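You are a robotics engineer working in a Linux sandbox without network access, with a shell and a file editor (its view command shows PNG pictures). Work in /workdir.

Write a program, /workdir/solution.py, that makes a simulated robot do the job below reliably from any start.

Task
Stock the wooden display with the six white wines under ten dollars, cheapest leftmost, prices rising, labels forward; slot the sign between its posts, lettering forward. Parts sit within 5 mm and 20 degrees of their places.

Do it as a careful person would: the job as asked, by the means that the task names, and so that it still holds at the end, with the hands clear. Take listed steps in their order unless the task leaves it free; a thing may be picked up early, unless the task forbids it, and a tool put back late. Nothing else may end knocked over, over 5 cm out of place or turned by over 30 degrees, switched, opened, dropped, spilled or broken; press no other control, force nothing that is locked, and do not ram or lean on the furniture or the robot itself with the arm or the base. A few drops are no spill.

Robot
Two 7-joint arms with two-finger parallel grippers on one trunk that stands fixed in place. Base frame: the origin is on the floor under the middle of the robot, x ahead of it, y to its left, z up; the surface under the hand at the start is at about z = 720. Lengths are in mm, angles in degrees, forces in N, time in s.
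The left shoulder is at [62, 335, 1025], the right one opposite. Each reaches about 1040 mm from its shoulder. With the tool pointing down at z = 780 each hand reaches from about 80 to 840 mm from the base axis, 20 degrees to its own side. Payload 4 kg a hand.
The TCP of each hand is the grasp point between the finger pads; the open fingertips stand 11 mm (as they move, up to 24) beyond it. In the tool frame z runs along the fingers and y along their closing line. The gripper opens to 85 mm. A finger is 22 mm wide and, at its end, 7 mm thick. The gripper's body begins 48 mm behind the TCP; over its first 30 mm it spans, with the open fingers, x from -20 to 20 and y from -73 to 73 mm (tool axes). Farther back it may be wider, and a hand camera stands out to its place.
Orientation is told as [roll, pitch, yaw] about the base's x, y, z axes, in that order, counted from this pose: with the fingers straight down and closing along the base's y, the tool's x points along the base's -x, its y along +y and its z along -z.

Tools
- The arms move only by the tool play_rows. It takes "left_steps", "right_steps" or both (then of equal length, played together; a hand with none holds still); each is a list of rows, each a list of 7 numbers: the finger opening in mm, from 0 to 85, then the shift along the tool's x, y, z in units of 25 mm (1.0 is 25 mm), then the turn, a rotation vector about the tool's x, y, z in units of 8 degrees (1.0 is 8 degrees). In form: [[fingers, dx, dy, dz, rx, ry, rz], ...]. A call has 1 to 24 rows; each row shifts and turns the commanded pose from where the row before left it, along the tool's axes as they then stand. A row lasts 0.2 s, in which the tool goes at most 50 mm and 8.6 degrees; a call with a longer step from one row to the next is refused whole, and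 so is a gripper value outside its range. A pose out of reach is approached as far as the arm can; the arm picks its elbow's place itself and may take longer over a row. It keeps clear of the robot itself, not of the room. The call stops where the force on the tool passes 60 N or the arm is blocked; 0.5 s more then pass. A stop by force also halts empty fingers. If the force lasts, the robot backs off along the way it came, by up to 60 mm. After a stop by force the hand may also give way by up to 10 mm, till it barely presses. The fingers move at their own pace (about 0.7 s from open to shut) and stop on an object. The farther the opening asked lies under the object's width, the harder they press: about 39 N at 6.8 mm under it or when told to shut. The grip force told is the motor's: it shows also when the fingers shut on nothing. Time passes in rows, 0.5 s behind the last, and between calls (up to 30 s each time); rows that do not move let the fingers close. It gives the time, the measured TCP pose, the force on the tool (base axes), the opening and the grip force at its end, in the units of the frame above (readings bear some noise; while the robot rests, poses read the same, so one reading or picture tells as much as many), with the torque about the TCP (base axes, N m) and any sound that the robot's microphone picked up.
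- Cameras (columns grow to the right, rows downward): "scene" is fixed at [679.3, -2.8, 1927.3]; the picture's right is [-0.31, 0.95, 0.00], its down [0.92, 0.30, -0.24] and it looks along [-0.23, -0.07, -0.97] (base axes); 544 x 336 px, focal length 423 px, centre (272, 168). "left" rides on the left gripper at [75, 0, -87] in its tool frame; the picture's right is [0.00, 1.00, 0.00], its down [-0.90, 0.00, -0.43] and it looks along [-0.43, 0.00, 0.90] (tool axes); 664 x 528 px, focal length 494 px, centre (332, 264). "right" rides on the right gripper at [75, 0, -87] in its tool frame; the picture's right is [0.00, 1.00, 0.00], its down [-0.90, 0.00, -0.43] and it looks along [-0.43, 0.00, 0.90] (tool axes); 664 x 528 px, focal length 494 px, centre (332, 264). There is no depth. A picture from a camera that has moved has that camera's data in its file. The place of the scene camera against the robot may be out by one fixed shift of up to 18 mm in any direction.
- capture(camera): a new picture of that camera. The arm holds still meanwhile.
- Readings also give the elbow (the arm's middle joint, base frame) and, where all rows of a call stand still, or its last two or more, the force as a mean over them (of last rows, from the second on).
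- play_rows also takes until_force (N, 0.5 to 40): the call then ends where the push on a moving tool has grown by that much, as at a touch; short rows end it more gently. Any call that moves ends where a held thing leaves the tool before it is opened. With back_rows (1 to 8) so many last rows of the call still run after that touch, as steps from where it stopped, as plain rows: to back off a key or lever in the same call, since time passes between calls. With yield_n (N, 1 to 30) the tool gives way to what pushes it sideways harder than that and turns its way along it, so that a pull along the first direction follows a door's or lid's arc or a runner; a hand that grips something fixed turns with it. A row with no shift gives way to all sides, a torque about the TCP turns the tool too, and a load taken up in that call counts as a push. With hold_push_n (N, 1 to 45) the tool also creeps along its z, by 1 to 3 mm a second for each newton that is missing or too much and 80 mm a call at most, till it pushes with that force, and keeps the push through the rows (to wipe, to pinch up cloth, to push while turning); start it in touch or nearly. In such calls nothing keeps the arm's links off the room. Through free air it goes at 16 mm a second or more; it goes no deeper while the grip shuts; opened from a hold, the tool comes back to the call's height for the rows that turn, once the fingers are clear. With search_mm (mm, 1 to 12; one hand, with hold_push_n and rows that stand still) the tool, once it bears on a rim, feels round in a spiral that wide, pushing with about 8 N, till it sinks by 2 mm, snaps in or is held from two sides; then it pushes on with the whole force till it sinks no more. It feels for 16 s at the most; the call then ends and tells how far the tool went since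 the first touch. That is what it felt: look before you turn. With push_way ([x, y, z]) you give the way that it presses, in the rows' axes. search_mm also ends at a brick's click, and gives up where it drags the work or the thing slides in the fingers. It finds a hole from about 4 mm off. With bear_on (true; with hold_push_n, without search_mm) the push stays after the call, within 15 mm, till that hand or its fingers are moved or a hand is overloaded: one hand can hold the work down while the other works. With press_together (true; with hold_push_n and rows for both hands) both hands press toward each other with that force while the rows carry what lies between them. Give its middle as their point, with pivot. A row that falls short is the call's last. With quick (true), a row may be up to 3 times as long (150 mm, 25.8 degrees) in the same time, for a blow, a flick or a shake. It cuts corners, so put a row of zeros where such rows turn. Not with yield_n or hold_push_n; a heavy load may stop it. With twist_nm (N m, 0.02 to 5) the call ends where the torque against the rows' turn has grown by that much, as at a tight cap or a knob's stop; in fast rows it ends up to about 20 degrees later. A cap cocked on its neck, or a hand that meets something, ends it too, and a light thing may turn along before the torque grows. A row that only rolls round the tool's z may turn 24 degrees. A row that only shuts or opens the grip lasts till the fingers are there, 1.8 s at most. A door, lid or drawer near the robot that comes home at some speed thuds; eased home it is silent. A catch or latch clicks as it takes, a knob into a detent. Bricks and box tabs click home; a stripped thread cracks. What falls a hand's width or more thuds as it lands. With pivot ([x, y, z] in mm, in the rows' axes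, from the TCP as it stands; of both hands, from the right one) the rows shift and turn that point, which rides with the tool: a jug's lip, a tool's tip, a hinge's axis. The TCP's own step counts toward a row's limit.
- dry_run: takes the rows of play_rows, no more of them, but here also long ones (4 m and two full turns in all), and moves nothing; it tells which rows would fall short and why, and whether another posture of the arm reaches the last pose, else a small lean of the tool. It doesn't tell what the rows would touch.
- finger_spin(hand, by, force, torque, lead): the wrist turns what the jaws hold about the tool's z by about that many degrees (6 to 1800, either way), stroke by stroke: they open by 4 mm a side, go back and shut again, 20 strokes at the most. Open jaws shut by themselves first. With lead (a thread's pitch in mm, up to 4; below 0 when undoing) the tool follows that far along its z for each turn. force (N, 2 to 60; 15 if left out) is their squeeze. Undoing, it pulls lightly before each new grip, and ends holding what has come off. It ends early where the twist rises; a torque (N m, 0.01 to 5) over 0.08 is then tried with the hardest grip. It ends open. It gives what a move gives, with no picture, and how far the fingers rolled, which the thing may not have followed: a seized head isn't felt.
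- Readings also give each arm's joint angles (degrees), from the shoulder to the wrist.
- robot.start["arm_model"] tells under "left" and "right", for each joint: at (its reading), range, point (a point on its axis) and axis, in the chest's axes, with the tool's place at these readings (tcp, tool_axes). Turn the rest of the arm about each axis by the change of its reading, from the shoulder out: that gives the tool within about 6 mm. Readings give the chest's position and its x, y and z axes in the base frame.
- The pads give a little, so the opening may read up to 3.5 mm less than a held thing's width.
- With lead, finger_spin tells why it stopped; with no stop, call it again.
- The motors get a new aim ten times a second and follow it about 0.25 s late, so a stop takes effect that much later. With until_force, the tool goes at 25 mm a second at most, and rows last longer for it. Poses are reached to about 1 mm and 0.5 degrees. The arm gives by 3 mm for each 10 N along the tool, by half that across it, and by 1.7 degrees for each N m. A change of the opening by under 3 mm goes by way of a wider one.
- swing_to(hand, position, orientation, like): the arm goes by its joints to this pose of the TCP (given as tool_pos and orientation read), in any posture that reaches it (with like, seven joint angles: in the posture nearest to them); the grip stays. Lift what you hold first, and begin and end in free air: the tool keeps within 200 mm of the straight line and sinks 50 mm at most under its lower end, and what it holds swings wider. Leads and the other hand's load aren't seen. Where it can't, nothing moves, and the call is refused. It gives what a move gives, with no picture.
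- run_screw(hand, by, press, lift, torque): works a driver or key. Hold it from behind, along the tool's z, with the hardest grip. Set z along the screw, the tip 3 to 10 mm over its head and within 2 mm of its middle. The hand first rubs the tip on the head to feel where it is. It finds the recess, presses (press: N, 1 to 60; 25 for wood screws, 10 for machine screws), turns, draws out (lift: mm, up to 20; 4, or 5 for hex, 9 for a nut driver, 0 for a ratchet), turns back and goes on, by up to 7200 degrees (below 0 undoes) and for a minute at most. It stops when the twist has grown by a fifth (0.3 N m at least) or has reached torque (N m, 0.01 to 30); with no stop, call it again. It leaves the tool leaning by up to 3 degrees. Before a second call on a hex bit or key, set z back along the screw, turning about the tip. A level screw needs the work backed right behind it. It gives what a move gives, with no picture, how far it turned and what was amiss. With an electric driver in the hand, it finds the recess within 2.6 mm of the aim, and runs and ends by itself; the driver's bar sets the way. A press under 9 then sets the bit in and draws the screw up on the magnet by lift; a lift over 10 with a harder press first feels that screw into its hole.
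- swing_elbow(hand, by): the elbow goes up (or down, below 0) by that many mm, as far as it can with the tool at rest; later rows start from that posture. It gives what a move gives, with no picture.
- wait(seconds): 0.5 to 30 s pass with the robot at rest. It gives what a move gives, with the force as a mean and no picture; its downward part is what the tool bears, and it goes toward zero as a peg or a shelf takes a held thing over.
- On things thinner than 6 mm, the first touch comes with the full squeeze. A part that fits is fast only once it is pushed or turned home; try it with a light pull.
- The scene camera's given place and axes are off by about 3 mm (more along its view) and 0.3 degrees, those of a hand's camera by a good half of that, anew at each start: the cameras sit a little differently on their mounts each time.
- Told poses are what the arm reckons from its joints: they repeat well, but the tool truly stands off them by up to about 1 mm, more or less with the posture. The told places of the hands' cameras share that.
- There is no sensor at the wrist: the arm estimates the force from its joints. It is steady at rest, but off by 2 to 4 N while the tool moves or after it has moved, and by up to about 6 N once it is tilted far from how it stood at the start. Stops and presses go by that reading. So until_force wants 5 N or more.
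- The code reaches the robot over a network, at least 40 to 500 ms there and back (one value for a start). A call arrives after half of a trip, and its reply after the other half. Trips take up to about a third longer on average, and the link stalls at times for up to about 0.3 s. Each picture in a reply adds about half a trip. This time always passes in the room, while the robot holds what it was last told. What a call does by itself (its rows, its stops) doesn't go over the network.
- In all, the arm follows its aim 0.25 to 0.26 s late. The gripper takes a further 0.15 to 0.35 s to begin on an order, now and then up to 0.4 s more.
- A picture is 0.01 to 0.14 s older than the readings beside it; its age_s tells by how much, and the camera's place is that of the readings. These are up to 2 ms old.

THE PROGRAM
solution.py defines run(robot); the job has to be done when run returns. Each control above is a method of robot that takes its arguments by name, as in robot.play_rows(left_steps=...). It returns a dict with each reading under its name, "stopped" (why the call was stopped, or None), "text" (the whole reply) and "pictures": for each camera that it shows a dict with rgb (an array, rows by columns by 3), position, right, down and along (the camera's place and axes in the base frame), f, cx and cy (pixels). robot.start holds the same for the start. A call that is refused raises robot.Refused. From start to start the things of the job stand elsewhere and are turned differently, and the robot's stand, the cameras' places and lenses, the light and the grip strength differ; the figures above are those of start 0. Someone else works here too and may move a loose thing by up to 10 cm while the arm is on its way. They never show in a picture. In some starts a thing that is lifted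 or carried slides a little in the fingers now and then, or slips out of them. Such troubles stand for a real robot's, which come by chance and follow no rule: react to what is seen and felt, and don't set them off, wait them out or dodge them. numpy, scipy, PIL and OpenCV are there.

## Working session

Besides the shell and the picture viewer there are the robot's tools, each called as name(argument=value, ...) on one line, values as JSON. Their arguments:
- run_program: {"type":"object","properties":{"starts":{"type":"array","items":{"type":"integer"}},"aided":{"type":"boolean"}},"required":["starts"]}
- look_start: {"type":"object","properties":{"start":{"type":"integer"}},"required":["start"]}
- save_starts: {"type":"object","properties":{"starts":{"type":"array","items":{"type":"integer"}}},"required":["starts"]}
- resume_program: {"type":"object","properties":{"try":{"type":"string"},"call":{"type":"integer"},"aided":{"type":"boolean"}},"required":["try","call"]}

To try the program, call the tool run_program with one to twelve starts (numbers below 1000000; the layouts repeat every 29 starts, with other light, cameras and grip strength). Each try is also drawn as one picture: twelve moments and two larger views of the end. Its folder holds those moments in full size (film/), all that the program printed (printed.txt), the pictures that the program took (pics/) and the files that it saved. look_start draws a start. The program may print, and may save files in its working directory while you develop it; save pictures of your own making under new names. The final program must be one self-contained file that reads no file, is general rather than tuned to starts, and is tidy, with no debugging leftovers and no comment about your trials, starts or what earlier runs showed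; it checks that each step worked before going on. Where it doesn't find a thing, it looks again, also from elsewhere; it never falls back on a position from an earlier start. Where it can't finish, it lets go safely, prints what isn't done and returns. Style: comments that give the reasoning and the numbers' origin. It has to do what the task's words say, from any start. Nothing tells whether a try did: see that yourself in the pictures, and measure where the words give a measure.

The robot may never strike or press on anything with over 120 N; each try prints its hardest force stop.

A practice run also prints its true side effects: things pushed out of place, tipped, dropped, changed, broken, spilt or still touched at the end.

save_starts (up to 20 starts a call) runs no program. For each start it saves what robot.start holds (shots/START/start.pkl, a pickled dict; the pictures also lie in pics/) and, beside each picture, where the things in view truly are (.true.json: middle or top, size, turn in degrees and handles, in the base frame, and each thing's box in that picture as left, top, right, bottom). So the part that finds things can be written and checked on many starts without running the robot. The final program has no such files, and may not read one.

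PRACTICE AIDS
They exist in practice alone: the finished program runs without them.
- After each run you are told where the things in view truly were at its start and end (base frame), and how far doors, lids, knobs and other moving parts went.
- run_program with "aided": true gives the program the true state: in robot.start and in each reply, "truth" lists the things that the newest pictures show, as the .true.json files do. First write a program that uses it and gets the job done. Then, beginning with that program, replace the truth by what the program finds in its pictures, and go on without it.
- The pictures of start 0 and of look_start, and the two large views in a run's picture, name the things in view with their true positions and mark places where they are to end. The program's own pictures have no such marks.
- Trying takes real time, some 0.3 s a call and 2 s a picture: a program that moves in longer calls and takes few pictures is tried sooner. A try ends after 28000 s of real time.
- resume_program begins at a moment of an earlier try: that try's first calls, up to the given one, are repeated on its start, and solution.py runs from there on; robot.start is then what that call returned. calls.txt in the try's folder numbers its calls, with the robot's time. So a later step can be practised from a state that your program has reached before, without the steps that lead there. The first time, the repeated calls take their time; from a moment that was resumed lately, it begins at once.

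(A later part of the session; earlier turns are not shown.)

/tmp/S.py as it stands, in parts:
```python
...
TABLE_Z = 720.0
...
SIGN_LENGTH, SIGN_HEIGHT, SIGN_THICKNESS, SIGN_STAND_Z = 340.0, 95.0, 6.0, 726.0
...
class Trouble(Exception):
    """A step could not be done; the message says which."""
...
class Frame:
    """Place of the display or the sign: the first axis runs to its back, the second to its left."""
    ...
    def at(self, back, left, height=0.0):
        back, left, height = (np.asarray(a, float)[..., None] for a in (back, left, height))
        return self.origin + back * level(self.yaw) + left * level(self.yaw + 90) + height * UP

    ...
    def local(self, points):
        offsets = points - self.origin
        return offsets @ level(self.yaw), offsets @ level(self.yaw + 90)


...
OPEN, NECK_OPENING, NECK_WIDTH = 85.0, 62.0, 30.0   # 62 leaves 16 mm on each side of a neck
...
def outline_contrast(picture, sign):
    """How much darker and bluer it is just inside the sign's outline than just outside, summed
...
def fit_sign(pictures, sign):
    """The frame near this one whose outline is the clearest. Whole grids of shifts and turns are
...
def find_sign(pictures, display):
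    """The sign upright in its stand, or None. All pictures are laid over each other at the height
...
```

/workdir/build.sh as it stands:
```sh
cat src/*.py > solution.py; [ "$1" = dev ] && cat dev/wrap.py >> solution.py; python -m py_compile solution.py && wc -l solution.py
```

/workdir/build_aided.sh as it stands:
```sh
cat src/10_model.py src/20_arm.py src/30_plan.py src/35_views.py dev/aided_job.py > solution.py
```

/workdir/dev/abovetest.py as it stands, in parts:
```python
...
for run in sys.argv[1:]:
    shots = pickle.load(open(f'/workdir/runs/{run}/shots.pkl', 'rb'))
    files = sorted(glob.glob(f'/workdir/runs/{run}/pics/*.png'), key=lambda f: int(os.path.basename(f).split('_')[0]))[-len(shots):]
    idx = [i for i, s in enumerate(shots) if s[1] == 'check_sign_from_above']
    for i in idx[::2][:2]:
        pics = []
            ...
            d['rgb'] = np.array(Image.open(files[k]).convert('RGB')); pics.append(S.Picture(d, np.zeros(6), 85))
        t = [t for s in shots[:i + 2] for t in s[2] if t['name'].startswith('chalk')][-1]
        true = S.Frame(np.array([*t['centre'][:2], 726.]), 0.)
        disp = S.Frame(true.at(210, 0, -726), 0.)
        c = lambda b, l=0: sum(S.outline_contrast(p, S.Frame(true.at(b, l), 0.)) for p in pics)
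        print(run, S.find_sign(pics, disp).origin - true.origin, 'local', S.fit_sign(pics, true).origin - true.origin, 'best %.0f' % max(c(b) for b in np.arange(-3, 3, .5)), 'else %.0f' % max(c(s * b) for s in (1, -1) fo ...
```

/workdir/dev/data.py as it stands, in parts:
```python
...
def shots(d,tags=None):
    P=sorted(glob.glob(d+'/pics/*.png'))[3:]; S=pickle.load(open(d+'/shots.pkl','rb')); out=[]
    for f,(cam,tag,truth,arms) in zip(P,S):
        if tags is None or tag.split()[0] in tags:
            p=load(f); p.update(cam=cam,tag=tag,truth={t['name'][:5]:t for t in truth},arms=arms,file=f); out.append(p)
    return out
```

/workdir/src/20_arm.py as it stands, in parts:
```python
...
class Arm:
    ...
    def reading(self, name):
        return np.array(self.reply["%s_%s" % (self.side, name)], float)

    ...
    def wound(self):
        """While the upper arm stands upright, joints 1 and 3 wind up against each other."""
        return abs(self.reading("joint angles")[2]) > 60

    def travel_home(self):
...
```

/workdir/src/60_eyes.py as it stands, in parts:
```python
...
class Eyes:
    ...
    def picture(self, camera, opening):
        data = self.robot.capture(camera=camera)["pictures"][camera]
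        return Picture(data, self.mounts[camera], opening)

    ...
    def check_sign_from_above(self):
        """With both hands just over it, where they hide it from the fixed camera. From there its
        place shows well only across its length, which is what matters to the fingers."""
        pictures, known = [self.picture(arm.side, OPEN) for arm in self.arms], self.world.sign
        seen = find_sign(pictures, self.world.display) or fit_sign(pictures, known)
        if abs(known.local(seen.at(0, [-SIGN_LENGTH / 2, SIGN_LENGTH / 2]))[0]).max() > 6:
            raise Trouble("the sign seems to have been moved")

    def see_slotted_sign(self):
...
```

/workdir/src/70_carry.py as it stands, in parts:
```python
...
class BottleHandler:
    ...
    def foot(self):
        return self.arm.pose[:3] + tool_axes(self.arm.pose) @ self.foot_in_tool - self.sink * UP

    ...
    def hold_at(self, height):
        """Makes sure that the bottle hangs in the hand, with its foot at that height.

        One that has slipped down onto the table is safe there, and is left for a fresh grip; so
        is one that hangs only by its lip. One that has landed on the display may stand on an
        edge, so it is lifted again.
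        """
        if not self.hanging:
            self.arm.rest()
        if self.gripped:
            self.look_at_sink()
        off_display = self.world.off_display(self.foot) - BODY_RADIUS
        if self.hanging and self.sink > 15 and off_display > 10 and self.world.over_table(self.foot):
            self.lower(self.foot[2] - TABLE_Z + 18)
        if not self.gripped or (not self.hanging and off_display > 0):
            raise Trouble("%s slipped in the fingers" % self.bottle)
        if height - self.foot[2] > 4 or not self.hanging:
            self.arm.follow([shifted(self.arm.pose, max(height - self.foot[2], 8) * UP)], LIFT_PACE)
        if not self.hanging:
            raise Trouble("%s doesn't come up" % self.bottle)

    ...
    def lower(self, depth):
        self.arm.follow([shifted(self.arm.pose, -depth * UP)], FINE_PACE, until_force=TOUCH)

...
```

View /workdir/tmp/above.png

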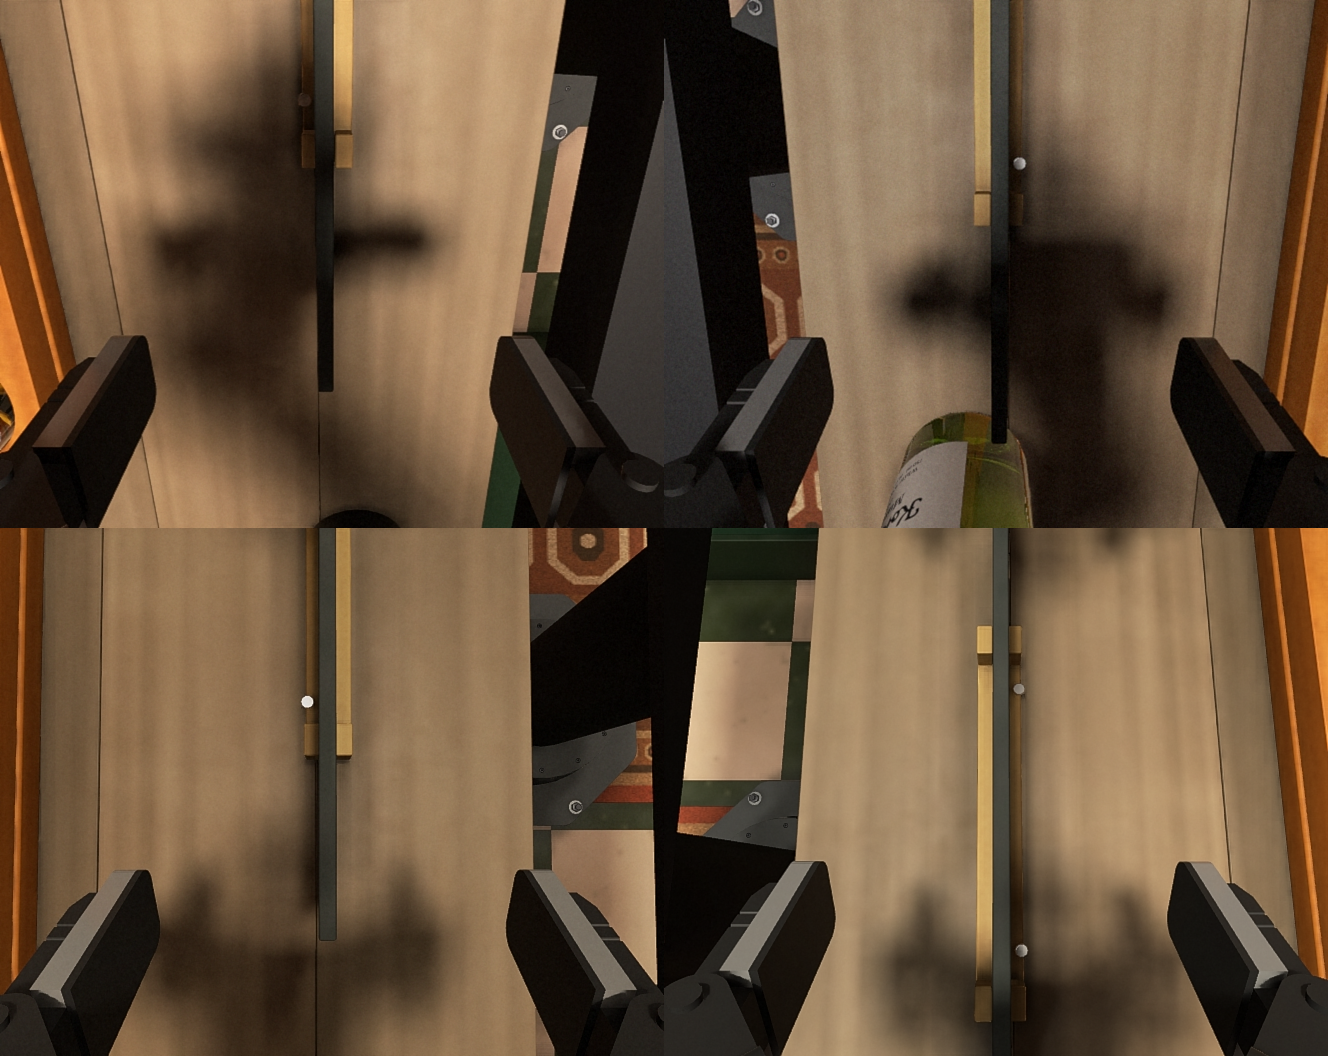

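```bash
cd /workdir && python - <<'E'
s=open('dev/abovetest.py').read()
i=s.index("        print(run, S.find_sign")
s=s[:i]+"""        B = np.arange(-110, 110.5, .5); C = np.array([c(b) for b in B])
        print(run, 'argmax %.1f' % B[C.argmax()], 'best %.0f' % C[abs(B) < 4].max(), 'else60 %.0f' % C[(abs(B) > 6) & (abs(B) < 60)].max(), 'else110 %.0f' % C[abs(B) > 6].max())
"""
s=s.replace("    shots = pickle","    if not os.path.exists(f'/workdir/runs/{run}/shots.pkl'): continue\n    shots = pickle").replace("idx[::2][:2]","idx[::2][:1]").replace("        t = [t for s in shots[:i + 2] for t in s[2] if t['name'].startswith('chalk')][-1]","        t = [t for s in shots[:i + 2] for t in s[2] if t['name'].startswith('chalk')]\n        if not t: continue\n        t = t[-1]")
open('dev/abovetest.py','w').write(s)
E
python dev/abovetest.py $(ls runs | grep '^041\|^022\|^023\|^031\|^038')
```

```text
031_start13 argmax -1.0 best 604 else60 146 else110 219
038_start5 argmax 1.0 best 997 else60 316 else110 316
041_start29 argmax -2.5 best 523 else60 200 else110 222
041_start30 argmax -2.0 best 626 else60 180 else110 385
041_start32 argmax 3.0 best 564 else60 94 else110 208
041_start33 argmax 1.5 best 630 else60 241 else110 434
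041_start36 argmax 0.0 best 466 else60 177 else110 192
041_start38 argmax 1.5 best 480 else60 125 else110 189
041_start40 argmax 2.0 best 563 else60 196 else110 378
041_start45 argmax 1.5 best 673 else60 204 else110 360
041_start46 argmax -1.0 best 877 else60 285 else110 350
041_start64 argmax 1.0 best 951 else60 331 else110 331
041_start68 argmax -1.0 best 529 else60 219 else110 261
041_start71 argmax -3.0 best 488 else60 127 else110 200
```

```bash
cd /workdir && sed -n 55,62p runs/041_start71/joints.txt | cut -c1-330; echo; grep -c . runs/041_*/log.txt >/dev/null; for r in runs/041_*; do echo $r $(grep -c "stop" $r/log.txt) $(grep -c MOVE $r/log.txt) $(grep -c SURVEY $r/log.txt) $(grep -c felt $r/log.txt) $(grep cpu $r/log.txt) reach:$(grep -c reach $r/joints.txt); done; grep -h "stop" runs/041_*/log.txt | sed 's/\[[0-9 ]*\]//' | cut -c1-60 | sed 's/[0-9.]\+/N/g' | sort | uniq -c
```

```text
55 play_rows read_tag [ 178 -159  917   52   23  -15  128   63  -18  -35] [ 450 -428 1249    2   -4   20   78   -6   82   18] []
56 capture read_tag []
57 capture check_unmoved []
58 play_rows read_tag [ 373   40 1055  -22  -14  -57  127  150  -19 -158] [ 450 -428 1249    2   -4   20   78   -6   82   18] []
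59 swing_elbow read_tag [ 372   40 1054  -12  -11  -51  127  165  -17 -174] [ 450 -428 1249    2   -4   20   78   -6   82   18] ['left hand out of reach, approached as far as the arm can: row 1']
60 play_rows read_tag [ 415   94 1007  -59  -40  -78  125  135  -28 -175] [ 450 -428 1250    2   -4   20   78   -6   82   18] ["left hand out of reach, approached as far as the arm can: row 5 (row 5: the arm would meet the robot's body; short by 11.0 mm and 4.0 degrees)"]
61 play_rows survey [ 434  249 1141  -69  -31  -48  108  143  -64 -152] [ 450 -428 1249    2   -4   20   78   -6   82   18] []
62 swing_elbow survey [ 434  249 1141  -43  -19  -42  108  165  -54 -175] [ 450 -428 1249    2   -4   20   78   -6   82   18] ['left hand out of reach, approached as far as the arm can: row 1']

runs/041_start29 0 7 2 11 [352 637] cpu 59 reach:24
runs/041_start30 1 8 3 11 [400 684] cpu 53 reach:20
runs/041_start32 0 6 14 0 [984 1749] cpu 186 reach:51
runs/041_start33 0 9 2 11 [384 772] cpu 60 reach:19
runs/041_start36 0 6 2 11 [329 712] cpu 51 reach:17
runs/041_start38 0 7 2 11 [341 681] cpu 50 reach:10
runs/041_start40 0 6 3 11 [368 627] cpu 57 reach:14
runs/041_start45 1 7 2 11 [345 690] cpu 48 reach:17
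runs/041_start46 0 8 2 11 [366 666] cpu 51 reach:14
runs/041_start64 0 7 2 11 [351 754] cpu 48 reach:18
runs/041_start68 0 7 2 12 [360 803] cpu 50 reach:15
runs/041_start71 0 7 3 11 [400 747] cpu 62 reach:30
      2     stop run stopped in row N (right hand): the force on the
```

```bash
cd /workdir && python - <<'E'
import re,glob,numpy as np
for f in sorted(glob.glob('runs/041_*/joints.txt')):
    out=[]
    for l in open(f):
        g=re.findall(r'\[([-\d\s]+)\]',l)
        if len(g)>=2:
            for k in (0,1):
                v=np.array(g[k].split(),int)
                if len(v)==10 and (v[8]<3 or abs(v[5])>60 or abs(v[7])>140 or abs(v[9])>168): out.append((int(l.split()[0]),l.split()[2][:6],'LR'[k],v[3:].tolist()))
    print(f, len(out), [o[0] for o in out if o[0]>4][:40])
    for o in [o for o in out if o[3][5]<3][:2]: print('   ',o)
E
grep -h "stop run" -B3 -A3 runs/041_start45/log.txt runs/041_start30/log.txt | cut -c1-200; sed -n 50,55p runs/041_start71/joints.txt | cut -c1-130;  sed -n 63,66p runs/041_start71/joints.txt | cut -c1-130
```

```text
runs/041_start29/joints.txt 14 [80, 81, 229, 230, 231, 233, 245, 246, 247, 248, 249, 250, 251, 252]
runs/041_start30/joints.txt 3 [49, 50, 51]
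    (49, 'read_t', 'L', [16, 36, -55, 123, -60, -3, 101])
    (50, 'read_t', 'L', [17, 36, -54, 123, -48, -2, 89])
runs/041_start32/joints.txt 12 [85, 86, 87, 88, 89, 92, 93, 94, 95, 96]
runs/041_start33/joints.txt 12 [53, 54, 55, 58, 59, 178, 179, 180, 181, 182, 183, 184]
    (53, 'read_t', 'L', [17, 36, -54, 123, -58, -3, 98])
    (54, 'read_t', 'L', [21, 33, -47, 123, 62, -3, -22])
runs/041_start36/joints.txt 4 [57, 58, 59, 323]
    (57, 'read_t', 'L', [24, 32, -53, 127, -31, -8, 64])
    (58, 'read_t', 'L', [39, 25, -31, 127, 54, -11, -24])
runs/041_start38/joints.txt 2 [187, 257]
runs/041_start40/joints.txt 1 [274]
runs/041_start45/joints.txt 6 [54, 55, 56, 221, 223, 274]
    (54, 'read_t', 'L', [15, 38, -59, 123, -72, -7, 113])
    (55, 'read_t', 'L', [18, 35, -52, 123, -37, -2, 77])
runs/041_start46/joints.txt 15 [53, 54, 55, 58, 78, 79, 80, 81, 82, 85, 86, 87, 88, 89, 90]
    (53, 'read_t', 'L', [17, 36, -54, 123, -56, -4, 96])
    (54, 'read_t', 'L', [22, 33, -47, 123, 50, -3, -11])
runs/041_start64/joints.txt 3 [54, 72, 351]
    (54, 'read_t', 'L', [29, 35, -44, 116, -19, 0, 56])
runs/041_start68/joints.txt 6 [54, 150]
runs/041_start71/joints.txt 14 [53, 54, 55, 58, 59, 60, 61, 62, 63, 64, 65, 144, 326, 351]
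    (53, 'read_t', 'L', [25, 33, -53, 127, -37, -8, 70])
    (54, 'read_t', 'L', [51, 23, -16, 128, 65, -16, -37])
[121 218]    close [0.3 2. ] chard err [1.  0.6 0. ] f-1 tilt 0
[124 225]    took 29.5 [ 0.1 -2.   2.1]
[126 227]    sink 30.0 at 0 [451.  26. 747.] 30.1 [ -0.9   1.4 -14.6] chard err [ 3.6  3.1 -2. ] f-1 tilt 0
[127 230]    stop run stopped in row 9 (right hand): the force on the tool changed by as muc
[130 236]    sink 32.0 at 10 [506. -46. 776.] 29.5 [ -0.4   2.4 -13.6] chard err [ 3.5 -1.5  0.7] f54 tilt 0
[132 241]    sink 32.0 at 15 [576. -80. 778.] 29.5 [ -1.6   1.8 -13.2] chard err [ 2.4 -0.8  1.6] f79 tilt 1
[134 246]    stood [-0.2 -0.5  0.1]
--
[237 430]    close [0.2 2. ] sauvi err [0.4 0.4 0. ] f1 tilt 0
[240 436]    took 30.0 [ 0.7 -1.   0.9]
[242 438]    sink 1.0 at 0 [415. 206. 743.] 30.0 [ -2.1   0.4 -12.2] sauvi err [-0.9 -0.2 -0.7] f1 tilt 0
[243 440]    stop run stopped in row 3 (right hand): the force on the tool changed by as muc
[246 447]    raised in run the bottle for $8.99 at (416, 205) slipped in the fingers
[292 500]    find_sign Frame(origin=array([365.4, -35.3, 726. ]), yaw=np.float64(-0.01232348670704963))
[292 500] SURVEY display [575.  -35.3] -0.01 sign [365.4 -35.3] -0.01 10
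50 play_rows read_tag [309  47 976  31  14 -30 108  18  59  97] [ 450 -428 1249    2   -4   20   78   -6   82   18] []
51 capture read_tag []
52 capture check_unmoved []
53 play_rows read_tag [ 179 -160  916   25   33  -53  127  -37   -8   70] [ 450 -428 1249    2   -4   20   78   -6   82   18] []
54 swing_elbow read_tag [ 179 -160  916   51   23  -16  128   65  -16  -37] [ 450 -428 1249    2   -4   20   78   -6   82   18] ['
55 play_rows read_tag [ 178 -159  917   52   23  -15  128   63  -18  -35] [ 450 -428 1249    2   -4   20   78   -6   82   18] []
63 play_rows survey [ 450  372 1250  -83  -10  -56   78  161  -84 -157] [ 450 -428 1249    2   -4   20   78   -6   82   18] []
64 swing_elbow survey [ 450  371 1250  -47   -6  -32   79  171  -82 -166] [ 450 -428 1249    2   -4   20   78   -6   82   18] ['le
65 play_rows survey [ 450  373 1251  -47   -5  -32   78  171  -82 -166] [ 450 -428 1249    2   -4   20   78   -6   82   18] []
66 swing_to survey [ 570  372 1250   -5   11    3   62   -4   82    7] [ 450 -428 1249    2   -4   20   78   -6   82   18] []
```

```bash
cd /workdir && python - <<'E'
def sub(f, a, b):
    s = open(f).read(); assert s.count(a) == 1, (f, a); open(f, 'w').write(s.replace(a, b))
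sub('src/60_eyes.py', '''        pictures, known = [self.picture(arm.side, OPEN) for arm in self.arms], self.world.sign
        seen = find_sign(pictures, self.world.display) or fit_sign(pictures, known)
        if abs(known.local(seen.at(0, [-SIGN_LENGTH / 2, SIGN_LENGTH / 2]))[0]).max() > 6:
            raise Trouble("the sign seems to have been moved")
''', '''        pictures, sign = [self.picture(arm.side, OPEN) for arm in self.arms], self.world.sign

        def contrast(back):
            return sum(outline_contrast(p, Frame(sign.at(back, 0), sign.yaw)) for p in pictures)

        # Beyond 60 mm the search would meet the table's edge, which makes a dark outline too.
        if abs(max(np.arange(-60, 60, 0.5), key=contrast)) > 6:
            raise Trouble("the sign seems to have been moved")
''')
sub('src/20_arm.py', '''        """While the upper arm stands upright, joints 1 and 3 wind up against each other."""
        return abs(self.reading("joint angles")[2]) > 60
''', '''        """While the upper arm stands upright, joints 1 and 3 wind up against each other; and a
        wrist that has been straight may go on bent the other way, with joint 6 below 0."""
        joints = self.reading("joint angles")
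        return abs(joints[2]) > 60 or joints[5] < -10
''')
sub('src/70_carry.py', '''            self.lower(self.foot[2] - TABLE_Z + 18)
''', '''            self.lower(self.foot[2] - TABLE_Z + 18)
            raise Trouble("%s slid far down in the fingers" % self.bottle)
''')
E
cat src/30_plan.py src/35_views.py
```

```text
# ---------------------------------------------------------------------------------------------
# Planning a bottle's move
# ---------------------------------------------------------------------------------------------

GRIP_HEIGHT = BOTTLE_HEIGHT - 33.0      # the pads lie just under the lip, the palm 15 mm over it
GRIP_TILTS = (0.0, 15.0, 30.0, 45.0, 60.0)
HEADING_STEP = 5.0
HEADINGS = np.arange(-180.0, 180.0, HEADING_STEP)

# A bottle is carried just over whatever lies below it. It still clears that after sliding a
# little, and if it slips further it lands softly, with its lip still between the fingers.
CARRY_LOW, CARRY_HIGH = TABLE_Z + 25.0, RIM_Z + 18.0


def carry_height(world, feet):
    """High from 85 mm off the display or the sign's stand: a radius, and as much again to climb."""
    near = np.minimum(world.off_display(feet), world.off_sign(feet)) < 85
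    return np.where(near, CARRY_HIGH, CARRY_LOW)


@dataclass
class Move:
    """One grip of a bottle: the tool's poses from lifting it to holding it over its goal."""
    arm: Arm
    grip: np.ndarray
    carry: np.ndarray
    goal: np.ndarray
    facing: float
    cost: float


class Ways:
    """Cheapest ways from one cell to all the others, over a grid of tolls."""

    def __init__(self, toll, start):
        self.shape = toll.shape
        index = np.pad(np.arange(toll.size).reshape(toll.shape), 2, constant_values=-1)
        tolls, links = np.append(toll, np.inf), []
        for step in ((0, 1), (1, 0), (1, 1), (1, -1), (1, 2), (2, 1), (1, -2), (2, -1)):
            here, there = index.ravel(), np.roll(index, step, (0, 1)).ravel()
            price = (tolls[here] + tolls[there]) / 2 * np.hypot(*step)
            links.append(np.array([price, here, there])[:, np.isfinite(price)])
        price, here, there = np.hstack(links)
        graph = sparse.csr_matrix((price, (here.astype(int), there.astype(int))), (toll.size,) * 2)
        costs, self.before = dijkstra(graph, False, np.ravel_multi_index(start, self.shape), True)
        self.costs = costs.reshape(self.shape)

    def cells_to(self, goal):
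        cells = [np.ravel_multi_index(goal, self.shape)]
        while self.before[cells[-1]] >= 0:
            cells.append(self.before[cells[-1]])
        return np.unravel_index(cells[::-1], self.shape)


def rounded(way, passes):
    """The way with its corners rounded and its ends kept."""
    way = np.array(way, float)
    for _ in range(passes):
        way[1:-1] = (way[:-2] + way[1:-1] + way[2:]) / 3
    return way


class FloorMap:
    """Cheapest ways for a bottle that is carried low, among the other things, from one place."""

    CELL = 7.5                          # divides the pockets' pitch: a lane's middle is on the grid

    def __init__(self, world, obstacles, start):
        self.world, self.start = world, start
        self.backs, self.lefts = self.CELL * np.arange(-48, 56), self.CELL * np.arange(-84, 85)
        self.points = world.display.at(self.backs[:, None], self.lefts[None, :], TABLE_Z)
        room = obstacles.room_beside(self.points, BODY_RADIUS)
        # Narrow places cost more, which centres the way in them. So do the display and the table's
        # surroundings, where a bottle that slipped might land on an edge.
        unsafe = (world.off_display(self.points) < 40) | ~world.over_table(self.points)
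        toll = 1 + (25 / np.maximum(room, 1)) ** 2 + 2.0 * unsafe
        toll[room < 2] = np.inf
        toll[self.cell(start)] = min(toll[self.cell(start)], 1e3)
        self.ways = Ways(toll * self.CELL, self.cell(start))

    def cell(self, point):
        back, left = self.world.display.local(point)
        return np.argmin(abs(self.backs - back)), np.argmin(abs(self.lefts - left))

    def cost(self, point):
        return self.ways.costs[self.cell(point)]

    def way(self, goal):
        """Feet about 10 mm apart from the start to the goal."""
        feet = np.vstack([self.start, self.points[self.ways.cells_to(self.cell(goal))][1:-1], goal])
        feet = densify(make_pose(feet * [1, 1, 0], 0, 0), 10.0, 1.0)[:, :3]
        feet[:, 2] = carry_height(self.world, feet)
        return rounded(feet, 3)


class Mover:
    """Plans moves of one bottle among the others as they now stand."""

    def __init__(self, world, arms, bottle, least_room=5.0, least_ease=0.0):
        self.world, self.arms, self.bottle = world, arms, bottle
        self.least_room, self.least_ease = least_room, least_ease
        self.things = world.obstacles(without=bottle)
        self.obstacles = {arm: arm.obstacles(bottle, arm.other.home()) for arm in arms}
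        self.maps, self.ratings = {}, {}

    def floor_map(self, foot):
        if tuple(foot) not in self.maps:
            self.maps[tuple(foot)] = FloorMap(self.world, self.things, foot)
        return self.maps[tuple(foot)]

    def penalty(self, room, ease):
        """Infinite where it can't be done; nothing from 25 mm of room and 12 degrees of ease on."""
        penalty = 12 * np.maximum(25 - room, 0) + 8 * np.maximum(12 - ease, 0)
        return np.where((room >= self.least_room) & (ease >= self.least_ease), penalty, np.inf)

    def rating(self, arm, foot, tilt):
        """For each heading, the penalty of coming to, gripping and lifting a bottle at that foot."""
        key = (arm, tuple(foot), tilt)
        if key not in self.ratings:
            grips = make_pose(foot + GRIP_HEIGHT * UP, HEADINGS, tilt)
            poses = np.array([grips, backed_off(grips, APPROACH / 2), backed_off(grips, APPROACH),
                              shifted(grips, (carry_height(self.world, foot) - foot[2]) * UP)])
            room, ease = arm.margins(poses, self.obstacles[arm], NECK_OPENING, BOTTLE_WEIGHT)
            self.ratings[key] = self.penalty(room.min(0), ease.min(0))
            for failed_arm, failed in self.bottle.failed_grips:
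                alike = norm((grips - failed)[:, [0, 1, 4]]) + abs(wrap(HEADINGS - failed[3])) < 25
                self.ratings[key] += 500 * alike * (failed_arm is arm)
        return self.ratings[key]

    def grips(self, start, goal, turn):
        """(penalty, arm, tilt, heading) of the grips that work at both ends, the best first."""
        found = []
        for arm, tilt in itertools.product(self.arms, GRIP_TILTS):
            at_goal = np.roll(self.rating(arm, goal, tilt), -round(turn / HEADING_STEP))
            both = self.rating(arm, start, tilt) + at_goal
            both += 0.3 * (abs(HEADINGS) + abs(wrap(HEADINGS + turn))) + 0.5 * tilt
            found += [(both[k], arm, tilt, HEADINGS[k])
                      for k in np.argsort(both)[:12:3] if np.isfinite(both[k])]
        return sorted(found, key=lambda grip: grip[0])

    def plan(self, start, facing, goal, new_facing):
        """The best Move that does it in one grip, or None.

        The floor map gives the bottle's way. Where along it the hand turns is a second search,
        over the steps of that way and the turn made so far, up to a full turn either way.
        """
        least_turn = wrap(new_facing - facing)
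        grips = self.grips(start, goal, least_turn)
        if not grips or not np.isfinite(self.floor_map(start).cost(goal)):
            return None
        feet = self.floor_map(start).way(goal)
        count = len(HEADINGS)
        turns = np.arange(-count, count + 1)
        tags = tag_middles(feet[:, None] + 125 * UP, facing + turns * HEADING_STEP)
        tag_penalty = self.penalty(self.things.room_beside(tags, 11).min(-1) + 3, 90)
        hand_penalty, best = {}, None
        for grip_penalty, arm, tilt, heading in grips:
            if best is not None and grip_penalty >= best.cost:
                break
            if (arm, tilt) not in hand_penalty:
                poses = make_pose(feet[:, None] + GRIP_HEIGHT * UP, HEADINGS, tilt)
                hand_penalty[arm, tilt] = self.penalty(
                    *arm.margins(poses, self.obstacles[arm], NECK_WIDTH, BOTTLE_WEIGHT))
            columns = (np.searchsorted(HEADINGS, heading) + turns) % count
            penalty = np.maximum(hand_penalty[arm, tilt][:, columns], tag_penalty)
            ways = Ways(1 + penalty / 20, (0, count))
            ends = np.flatnonzero(turns % count == round(least_turn / HEADING_STEP) % count)
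            end = ends[np.argmin(ways.costs[-1, ends])]
            if not np.isfinite(ways.costs[-1, end]):
                continue
            steps, columns = ways.cells_to((len(feet) - 1, end))
            cost = grip_penalty + penalty[steps, columns].max() + 0.2 * HEADING_STEP * abs(turns[end])
            if best is None or cost < best.cost:
                headings = heading + turns[columns] * HEADING_STEP
                headings += np.linspace(0, wrap(heading + least_turn - headings[-1]), len(steps))
                carry = rounded(make_pose(feet[steps] + GRIP_HEIGHT * UP, headings, tilt), 2)
                grip = make_pose(start + GRIP_HEIGHT * UP, heading, tilt)
                best = Move(arm, grip, carry, goal, wrap(new_facing), float(cost))
        if best is not None:
            best.cost += self.floor_map(start).cost(goal)
        return best

    def plan_from_here(self, goal, new_facing):
        return self.plan(self.bottle.foot, self.bottle.facing, goal, new_facing)

    def rest_spots(self):
        """Free places on the table where the bottle could be stood, with its own place first."""
        spots = self.floor_map(self.bottle.foot).points[3::6, 2::6].reshape(-1, 3)
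        free = ((self.things.room_beside(spots, TAG_REACH) > 15)
                & (self.world.off_display(spots) > BODY_RADIUS + 18)
                & (self.world.off_sign(spots) > BODY_RADIUS + 45) & self.world.over_table(spots))
        return ([] if self.bottle.in_pocket else [self.bottle.foot]) + list(spots[free])

    def plan_by_rest_spot(self, goal, new_facing):
        """The first of two grips: to a spot and a turn from which one more grip does the rest."""
        here, there = self.floor_map(self.bottle.foot), self.floor_map(goal)
        options = []
        for spot in self.rest_spots():
            turned = []
            for facing in new_facing + np.arange(-180, 180, 30):
                first = self.grips(self.bottle.foot, spot, wrap(facing - self.bottle.facing))
                second = self.grips(spot, goal, wrap(new_facing - facing)) if first else []
                if second:
                    cost = first[0][0] + second[0][0] + here.cost(spot) + there.cost(spot)
                    turned.append((cost, spot, facing))
            options += sorted(turned, key=lambda option: option[0])[:3]
        for _, spot, facing in sorted(options, key=lambda option: option[0]):
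            move = self.plan_from_here(spot, facing)
            if move is not None and self.plan(spot, facing, goal, new_facing) is not None:
                return move
        return None

    def plan_to_show_tag(self):
        """A turn, on the spot or elsewhere, after which a camera can see the tag well."""
        here, options = self.floor_map(self.bottle.foot), []
        for spot, turn in itertools.product(self.rest_spots(), np.arange(-180, 180, 30)):
            grips = self.grips(self.bottle.foot, spot, turn)
            if grips and (turn or here.cost(spot)):
                options.append((grips[0][0] + here.cost(spot), spot, self.bottle.facing + turn))
        for _, spot, facing in sorted(options, key=lambda option: option[0])[:60]:
            views = tag_views(self.world, self.arms, self.bottle, spot, facing)
            move = self.plan_from_here(spot, facing) if views and views[0][0] > 1 else None
            if move is not None:
                return move
        return None


# ---------------------------------------------------------------------------------------------
# Where to look from
# ---------------------------------------------------------------------------------------------

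# Views of the whole table for either arm: the camera's x, its distance outward from the display's
# middle, its height, its heading (outward) and its slant. They overlap widely, and the headings
# differ, so that the cameras' mounting errors can be told from the things' places.
SURVEY = [(470, 130, 1390, -20, 5), (320, 60, 1490, -45, 10), (520, 150, 1370, -75, 8),
          (590, 240, 1490, 5, 20), (570, 360, 1490, 10, 10), (370, 450, 1490, 15, 10),
          (380, 430, 1410, -15, 0), (380, 270, 1480, 0, 5)]
TAG_MIDDLE = (43.5, 158.0)              # the price: out from the bottle's axis, and over its foot
TAG_LEAN = 8.5                          # degrees that a tag leans back against the shoulder
FOCAL = 490.0                           # pixels, about, for either hand's camera


def tag_frame(foot, facing):
    """Middle of the price on a tag, with the tag's right, its up and its normal."""
    lean = np.radians(TAG_LEAN)
    out, right = level(facing), level(facing + 90)
    normal = out * np.cos(lean) + UP * np.sin(lean)
    return foot + TAG_MIDDLE[0] * out + TAG_MIDDLE[1] * UP, right, np.cross(normal, right), normal


def in_sight(obstacles, eyes, points):
    """Whether nothing stands between each eye and its point."""
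    eyes, points = np.broadcast_arrays(eyes, points)
    steps = np.arange(8.0, 330.0, 12.0)[:, None]
    steps = np.minimum(steps, norm(eyes - points)[..., None, None])
    along = points[..., None, :] + steps * unit(eyes - points)[..., None, :]
    return obstacles.room(along, 0.0) > 0


def random_views(point, nearest, farthest):
    """Poses, with their cameras' places, that have the point in the picture's upper part, which
    the fingers leave free."""
    low, high = [-180, -10, 5, -0.5, nearest], [180, 95, CAMERA_SQUINT, 0.5, farthest]
    heading, tilt, squint, aside, distance = np.random.default_rng(0).uniform(low, high, (40000, 5)).T
    poses = make_pose(point, heading, tilt)
    sight = unit(np.stack([-np.tan(np.radians(squint)), aside, np.ones_like(aside)], -1))
    eyes = point - distance[:, None] * np.einsum("nij,nj->ni", tool_axes(poses), sight)
    poses[:, :3] = eyes - tool_axes(poses) @ CAMERA_IN_TOOL
    return poses, eyes


def ranked_views(arm, poses, sharpness, obstacles):
    """(worth, arm, pose) of the free ones: sharp, roomy, easy and near home is best."""
    room, ease = arm.margins(poses, obstacles, OPEN)
    worth = (np.minimum(sharpness, 1.5) + np.minimum(room, 60) / 150 + np.minimum(ease, 20) / 100
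             - norm(poses[:, :4] - arm.home()[:4]) / 2000)
    return [(worth[k], arm, poses[k]) for k in np.argsort(-worth) if room[k] > 25 and ease[k] > 3]


def tag_views(world, arms, bottle, foot, facing):
    """Views of the tag of a bottle so stood, the best first. Prices read from 0.45 pixels a mm."""
    middle, right, up, normal = tag_frame(foot, facing)
    poses, eyes = random_views(middle, 170, 450)
    sharpness = FOCAL * (unit(eyes - middle) @ normal) / np.maximum(norm(eyes - middle), 220)
    things = world.obstacles(without=bottle)
    found = []
    for arm in arms:
        good = np.flatnonzero((sharpness > 0.5) & (posture(arm.shoulder, poses)[2] > 3))
        for end in (-17, 17):
            good = good[in_sight(things, eyes[good], middle + end * right - 8 * up)]
        obstacles = arm.obstacles(bottle, arm.other.home())
        obstacles.cylinders = np.vstack([obstacles.cylinders, Bottle(foot).cylinders()])
        found += ranked_views(arm, poses[good], sharpness[good], obstacles)
    return sorted(found, key=lambda view: -view[0])


def slot_views(world, arms):
    """Views of the whole sign between its posts, from its front, the best first."""
    corners = world.sign.at(0, [-175, 175] * 2, np.repeat([0, SIGN_HEIGHT], 2))
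    middle = corners.mean(0)
    poses, eyes = random_views(middle, 300, 650)
    x, y, z = np.moveaxis((corners - eyes[:, None]) @ tool_axes(poses), -1, 0)
    squint = np.degrees(np.arctan2(-x, z))
    framed = ((squint > 0) & (squint < 32) & (abs(y) < 0.6 * np.hypot(x, z))).all(-1)
    sharpness = FOCAL * (unit(middle - eyes) @ level(world.sign.yaw)) / norm(middle - eyes)
    found = []
    for arm in arms:
        good = framed & (sharpness > 0.3) & (posture(arm.shoulder, poses)[2] > 3)
        obstacles = arm.obstacles(other_at=arm.other.home())
        found += ranked_views(arm, poses[good], np.minimum(sharpness[good], 0.9), obstacles)
    return sorted(found, key=lambda view: -view[0])
```

```bash
cd /workdir && sed -n 70,113p src/40_see.py; cat src/42_bottle.py; awk 'length > 100 {n[FILENAME]++} END {for (f in n) print f, n[f]}' src/*.py
```

```text
    run along the rings, whichever side is the brighter: 1 if they do all round.
    """
    rows, columns = picture.rgb.shape[:2]
    corners = picture.on_level(np.array([[0, 0], [columns, 0], [0, rows], [columns, rows]]), height)
    cell = rings[0][0] / 10
    low = np.maximum(corners.min(0), picture.eye - 900)
    high = np.minimum(corners.max(0), picture.eye + 900)
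    x, y = np.meshgrid(np.arange(low[0], high[0], cell), np.arange(low[1], high[1], cell))
    points = np.dstack([x, y, np.full_like(x, height)])
    tones = cv2.GaussianBlur(picture.tones(points), None, 0.7)
    tones -= 0.5 * tones.mean(-1, keepdims=True)        # glints and shadows count half
    slope = np.gradient(tones, axis=1) + 1j * np.gradient(tones, axis=0)
    doubled = (slope ** 2).sum(-1) / ((abs(slope) ** 2).sum(-1) + 0.02 ** 2) * picture.shows(points)
    offsets = np.arange(-17, 18) + 1j * np.arange(-17, 18)[:, None]
    kernel = 0
    for radius, weight in rings:
        ring = np.maximum(1 - abs(abs(offsets) - radius / cell), 0)
        kernel += weight * ring / ring.sum() * np.exp(2j * np.angle(offsets))
    score = sum(cv2.filter2D(np.float32(part(doubled)), -1, np.float32(part(kernel)))
                for part in (np.real, np.imag))
    peaks = (score == ndimage.maximum_filter(score, 15)) & (score > least)
    return sorted(zip(points[peaks], score[peaks]), key=lambda found: -found[1])


def fit_circle(picture, centre, radius):
    """Fits a level circle to the edges near it: its centre, its radius, the share of it found."""
    spokes = level(np.arange(0.0, 360.0, 6.0))
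    reach = np.linspace(0.75, 1.25, 41)
    for _ in range(2):
        points = centre + radius * reach[:, None, None] * spokes
        tones = picture.tones(points)
        tones -= 0.5 * tones.mean(-1, keepdims=True)
        steepness = norm(ndimage.gaussian_filter1d(tones, 2, axis=0, order=1))
        steepness *= np.exp(-((reach[:, None] - 1) / 0.25) ** 2)
        weights = np.maximum(steepness / (steepness.max(0) + 1e-9) - 0.8, 0) + 1e-9
        found = radius * (reach @ weights) / weights.sum(0)
        terms = np.column_stack([spokes[:, :2], np.ones(len(spokes))])
        shown = picture.shows(points[20])
        fit = np.array([0, 0, radius])
        for tolerance in (0.2, 0.1, 0.05, 0.04, 0.03):
            trust = shown / (1 + ((found - terms @ fit) / (tolerance * radius)) ** 2)
            fit = np.linalg.lstsq(terms * trust[:, None], found * trust, rcond=None)[0]
        centre = centre + [*fit[:2], 0]
    return centre, fit[2], np.mean(shown & (abs(found - terms @ fit) < 0.05 * radius))


# ---------------------------------------------------------------------------------------------
# What a picture tells of a bottle
# ---------------------------------------------------------------------------------------------

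# One half of the string that carries the tag, from the knot to the back of the neck: degrees from
# the label, distance from the axis, height over the foot. Unlike the label it shows from above.
STRING = np.array([(0, 38, 200.5), (15, 34.5, 204), (45, 29.5, 209), (75, 23, 216),
                   (105, 19, 221), (180, 17, 228)])
FACINGS = np.arange(-180.0, 180.0, 2.0)

# The tags' handwriting, traced from them: each character's width and its pen stroke as x, y, x,
# y, ... in tenths of a millimetre, y downward. The pen is 23 wide; every price is 32.5 mm long.
PEN_STROKES = {
    "$": (87, [65, 17, 34, 21, 20, 37, 67, 77, 64, 87, 28, 103, 12, 87, 30, 104, 59, 4]),
    ".": (34, [11, 90, 16, 96]),
    "0": (69, [47, 14, 27, 27, 9, 72, 22, 95, 43, 85, 63, 37, 58, 17, 47, 14]),
    "1": (40, [27, 16, 11, 93]),
    "2": (81, [24, 25, 46, 14, 62, 25, 51, 51, 7, 87, 17, 94, 61, 86]),
    "3": (74, [22, 20, 45, 13, 60, 25, 34, 52, 56, 68, 46, 90, 22, 96, 8, 85]),
    "4": (76, [40, 13, 20, 37, 12, 57, 20, 65, 58, 63, 61, 38, 45, 96]),
    "5": (69, [64, 12, 32, 16, 20, 39, 53, 71, 37, 91, 19, 96, 0, 87]),
    "6": (76, [53, 13, 25, 40, 3, 82, 20, 95, 43, 87, 60, 66, 34, 48]),
    "7": (65, [21, 15, 55, 16, 60, 25, 17, 94]),
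    "8": (82, [17, 32, 43, 14, 70, 17, 71, 30, 13, 83, 30, 96, 56, 83, 58, 72, 16, 32]),
    "9": (71, [50, 58, 26, 58, 14, 43, 27, 19, 48, 13, 56, 38, 41, 93])}


def clear_of_neck(picture, foot, points):
    """Whether the camera sees these points of a bottle's shoulder past its neck."""
    rays = (picture.eye - points) / (picture.eye - points)[..., 2:]
    offsets, slopes = (points - foot)[..., :2], rays[..., :2]
    rise = -np.sum(offsets * slopes, -1) / np.maximum(np.sum(slopes ** 2, -1), 1e-6)
    rise = np.clip(rise, 0, foot[2] + BOTTLE_HEIGHT - points[..., 2])
    return picture.shows(points) & (norm(offsets + rise[..., None] * slopes) > 17.5)


def string_scores(picture, foot):
    """For each of FACINGS, how much of a thin white line runs where the string then would."""
    angles = np.arange(6.0, 110.0, 4.0)
    radii, heights = (np.interp(angles, STRING[:, 0], STRING[:, k])[:, None] for k in (1, 2))
    around = FACINGS[:, None, None] + np.array([angles, -angles])
    points = foot + radii * level(around) + heights * UP
    across = unit(np.cross(np.gradient(points, axis=2), points - picture.eye))
    # The glass lets hardly any blue through, so the string stands out most in the weakest colour.
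    tones = picture.tones(points + np.array([-2.6, -0.6, 0.6, 2.6])[:, None, None, None, None] * across)
    tones = tones.min(-1)
    ridge = np.maximum(tones[1], tones[2]) - np.maximum(tones[0], tones[3])
    return np.mean(np.clip(ridge / 0.3, 0, 1) * clear_of_neck(picture, foot, points), (1, 2))


def find_facing(sights):
    """Bearing of the label, and by how much it beats every bearing over 30 degrees from it.

    A bottle's string leads by about 0.5 in each picture, anything else by under 0.2 in all.
    """
    scores = sum(string_scores(sight.picture, sight.foot) for sight in sights)
    scores = ndimage.gaussian_filter1d(scores, 1.0, mode="wrap")
    facing = FACINGS[np.argmax(scores)]
    return facing, scores.max() - scores[abs(wrap(FACINGS - facing)) > 30].max()


def is_white(sights):
    """A white wine shines yellow through the glass. At its shoulder, red and green exceed blue by
    over 0.24 of the picture's brightness; at a red wine's by under 0.16."""
    yellows = []
    for sight in sights:
        points = sight.foot + 29 * level(FACINGS) + 203 * UP
        points = points[clear_of_neck(sight.picture, sight.foot, points)]
        yellows += list(sight.picture.colours(points) @ [0.5, 0.5, -1] / sight.picture.brightness)
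    return np.median(yellows) > 0.2


def written(text):
    """The text as ink, at four pixels a millimetre."""
    starts = np.cumsum([0] + [PEN_STROKES[character][0] for character in text])
    scale = 325 / starts[-1]
    ink = np.zeros((300, 700), np.uint8)
    for start, character in zip(starts, text):
        points = np.reshape(PEN_STROKES[character][1], (-1, 2)) + [start - starts[-1] / 2, -55]
        points = np.rint(points * scale * [2, 2.1] + [350, 150]).astype(np.int32)
        cv2.polylines(ink, [points], False, 255, round(46 * scale))
    return cv2.resize(np.float32(ink), (140, 60), interpolation=cv2.INTER_AREA)


def read_price(picture, foot, facing):
    """The price in cents and how sure that is, or (None, 0).

    The tag is redrawn as seen from the front. A guess is written out, stretched onto the ink and
    improved digit by digit. It is the surer, the worse the next best reading fits than itself.
    """
    middle, right, up, _ = tag_frame(foot, facing)
    points = (middle + np.arange(-28, 28, 0.25)[:, None] * right
              + np.arange(22, -18, -0.25)[:, None, None] * up)
    grey = picture.colours(points).mean(-1)
    paper = cv2.morphologyEx(cv2.GaussianBlur(grey, None, 1.0), cv2.MORPH_CLOSE, np.ones((25, 25)))
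    ink = np.float32(np.clip((paper - grey) / (paper + 10), 0, 1) * picture.shows(points))
    fits = {}

    def misfit(text, warp):
        if text not in fits:
            try:
                pattern = cv2.GaussianBlur(written(text), None, 1.2)
                likeness, warp = cv2.findTransformECC(pattern, ink, warp.copy(), cv2.MOTION_AFFINE,
                                                      (3, 20, 1e-4), None, 3)
            except cv2.error:           # nothing like it there
                likeness = 0.0
            fits[text] = (1 - likeness, warp)
        return fits[text][0]

    for text in ("$8.88", "$18.88"):
        match = cv2.matchTemplate(ink, cv2.GaussianBlur(written(text), None, 3), cv2.TM_CCOEFF_NORMED)
        x, y = cv2.minMaxLoc(match)[3]
        warp = np.float32([[1, 0, x], [0, 1, y]])
        for place in [k for k, character in enumerate(text) if character.isdigit()] * 2:
            text = min((text[:place] + digit + text[place + 1:] for digit in "0123456789"),
                       key=lambda guess: misfit(guess, warp))
            warp = fits[text][1]
    best, second = sorted(fits, key=lambda text: fits[text][0])[:2]
    if fits[best][0] > 0.2:
        return None, 0.0
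    return int(best[1:].replace(".", "")), fits[second][0] / fits[best][0] - 1


def find_sink(picture, top, heading):
    """How far the cap of a held bottle lies under that top; good to 5 mm.

    Only a part of the cap may show, and then it looks much the same whether it has sunk or come
    nearer. But the neck leaves the pads' middle only as it slides, so few shifts are tried.
    """
    sinks = np.arange(-5.0, 50.0)[:, None, None, None]
    along = np.linspace(-1, 1, 25)[:, None, None] * (3 + np.maximum(sinks, 0) / 5)
    across = np.linspace(-1.5, 1.5, 5)[:, None]
    middles = top - sinks * UP + along * level(heading) + across * level(heading + 90)
    spokes, score = level(np.arange(0.0, 360.0, 10.0)), 0
    for radius, weight in CAP_RINGS:
        points = middles[..., None, :] + radius * spokes
        steps = np.array([picture.tones(points + 0.35 * way) - picture.tones(points - 0.35 * way)
                          for way in (spokes, np.cross(UP, spokes))])
        outward, around = norm(steps - 0.5 * steps.mean(-1, keepdims=True)) ** 2
        shown = picture.shows(points, 6)
        ringlike = (outward - around) / (outward + around + 0.05 ** 2)
        score += weight * np.sum(ringlike * shown, -1) / (shown.sum(-1) + 10)
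    return sinks.ravel()[np.argmax(score.max((1, 2)))]
src/42_bottle.py 2
src/75_slot.py 2
src/70_carry.py 5
src/10_model.py 3
src/60_eyes.py 2
src/30_plan.py 2
src/35_views.py 1
src/40_see.py 2
src/20_arm.py 1
src/80_job.py 4
src/44_survey.py 1
```

```bash
cd /workdir && awk 'length > 100 {print FILENAME":"FNR": "$0}' src/*.py; sh build.sh; python - <<'E'
import ast,re,collections
src=open('solution.py').read(); t=ast.parse(src)
names=set()
for n in ast.walk(t):
    if isinstance(n,(ast.FunctionDef,ast.ClassDef)): names.add(n.name)
    elif isinstance(n,ast.Name) and isinstance(n.ctx,ast.Store): names.add(n.id)
    elif isinstance(n,ast.Attribute) and isinstance(n.ctx,ast.Store): names.add(n.attr)
    elif isinstance(n,ast.alias): names.add(n.asname or n.name)
    elif isinstance(n,ast.arg): names.add(n.arg)
loads=collections.Counter([n.id for n in ast.walk(t) if isinstance(n,ast.Name) and isinstance(n.ctx,ast.Load)]+[n.attr for n in ast.walk(t) if isinstance(n,ast.Attribute) and isinstance(n.ctx,ast.Load)])
print('never loaded:', [n for n in names if not loads[n]])
for f in ast.walk(t):
    if isinstance(f,ast.FunctionDef):
        l={n.id for n in ast.walk(f) if isinstance(n,ast.Name) and isinstance(n.ctx,ast.Load)}
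        s={n.id for n in ast.walk(f) if isinstance(n,ast.Name) and isinstance(n.ctx,ast.Store)}|{a.arg for a in f.args.args}
        u=s-l-{'_','self'}
        if u: print(f.name,u)
E
```

```text
src/10_model.py:108:     """How far left of the display's middle a pocket lies; 0 is the leftmost, seen from the front."""
src/10_model.py:233:     return np.stack([feet + 44 * level(facing) + side * level(facing + 90) for side in (-11, 11)], -2)
src/10_model.py:289:         return np.hypot(back - np.clip(back, front_edge, back_edge), np.maximum(abs(left) - half, 0))
src/20_arm.py:160:                 ways.append([start, start + rise + scatter[0] / 2, end + rise + scatter[1] / 2, end])
src/30_plan.py:119:         """For each heading, the penalty of coming to, gripping and lifting a bottle at that foot."""
src/30_plan.py:174:             cost = grip_penalty + penalty[steps, columns].max() + 0.2 * HEADING_STEP * abs(turns[end])
src/35_views.py:39:     heading, tilt, squint, aside, distance = np.random.default_rng(0).uniform(low, high, (40000, 5)).T
src/40_see.py:50:         return inside & ((v < 325 - margin) | (abs(u - self.centre[0]) < 1.9 * self.opening - margin))
src/40_see.py:53:         """Logarithms of the colours at these points: their differences are the same in any light."""
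src/42_bottle.py:47:     tones = picture.tones(points + np.array([-2.6, -0.6, 0.6, 2.6])[:, None, None, None, None] * across)
src/42_bottle.py:113:         match = cv2.matchTemplate(ink, cv2.GaussianBlur(written(text), None, 3), cv2.TM_CCOEFF_NORMED)
src/44_survey.py:184:         cv2.polylines(pattern, [np.int32([corners.real, corners.imag]).T], True, 255, 2, cv2.LINE_AA, 4)
src/60_eyes.py:22:         tones = self.picture.tones(point + span[:, None] * level(0.0) + span[:, None, None] * level(90.0))
src/60_eyes.py:46:         self.overviews.append(Overview(self.picture("scene", np.inf), np.array(centres), np.array(radii)))
src/70_carry.py:71:         if self.hanging and self.sink > 15 and off_display > 10 and self.world.over_table(self.foot):
src/70_carry.py:89:             leg = np.arange(self.reached, last + np.sign(last - self.reached), np.sign(last - self.reached))
src/70_carry.py:92:             stopped = self.arm.follow(shifted(way[leg[1:]], self.sink * UP), CARRY_PACE, until_force=TOUCH)
src/70_carry.py:93:             misses = norm(way[leg, :2] - self.arm.pose[:2]) + abs(wrap(way[leg, 3] - self.arm.pose[3]))
src/70_carry.py:117:             self.arm.follow([shifted(self.arm.pose, (goal + hop - self.foot) * [1, 1, 0])], FINE_PACE)
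src/75_slot.py:108:                 self.feel([way.place([back, back], SLOT_END + 5, ENTRY_DEPTH, ENTRY_PITCH)], CREEP_PACE)
src/75_slot.py:119:             if self.feel([self.way.place(backs, out, ENTRY_DEPTH, 0)], SLOT_PACE)[1] > ENTRY_DEPTH / 2:
src/80_job.py:38:                  if bottle.found_at and bottle not in wines and (all_known or bottle.price is not None)}
src/80_job.py:43:                 if norm(bottle.foot - foot) > 10 or abs(wrap(bottle.facing - facing)) > FACING_TOLERANCE}
src/80_job.py:75:             options = [(mover.bottle, mover.plan_from_here(*goals[mover.bottle])) for mover in movers]
src/80_job.py:141:             undone.append("the sign isn't %s" % ("seen to sit home" if self.sign_slotted else "slotted"))
2103 solution.py
never loaded: ['__str__', '__init__', '_']
```

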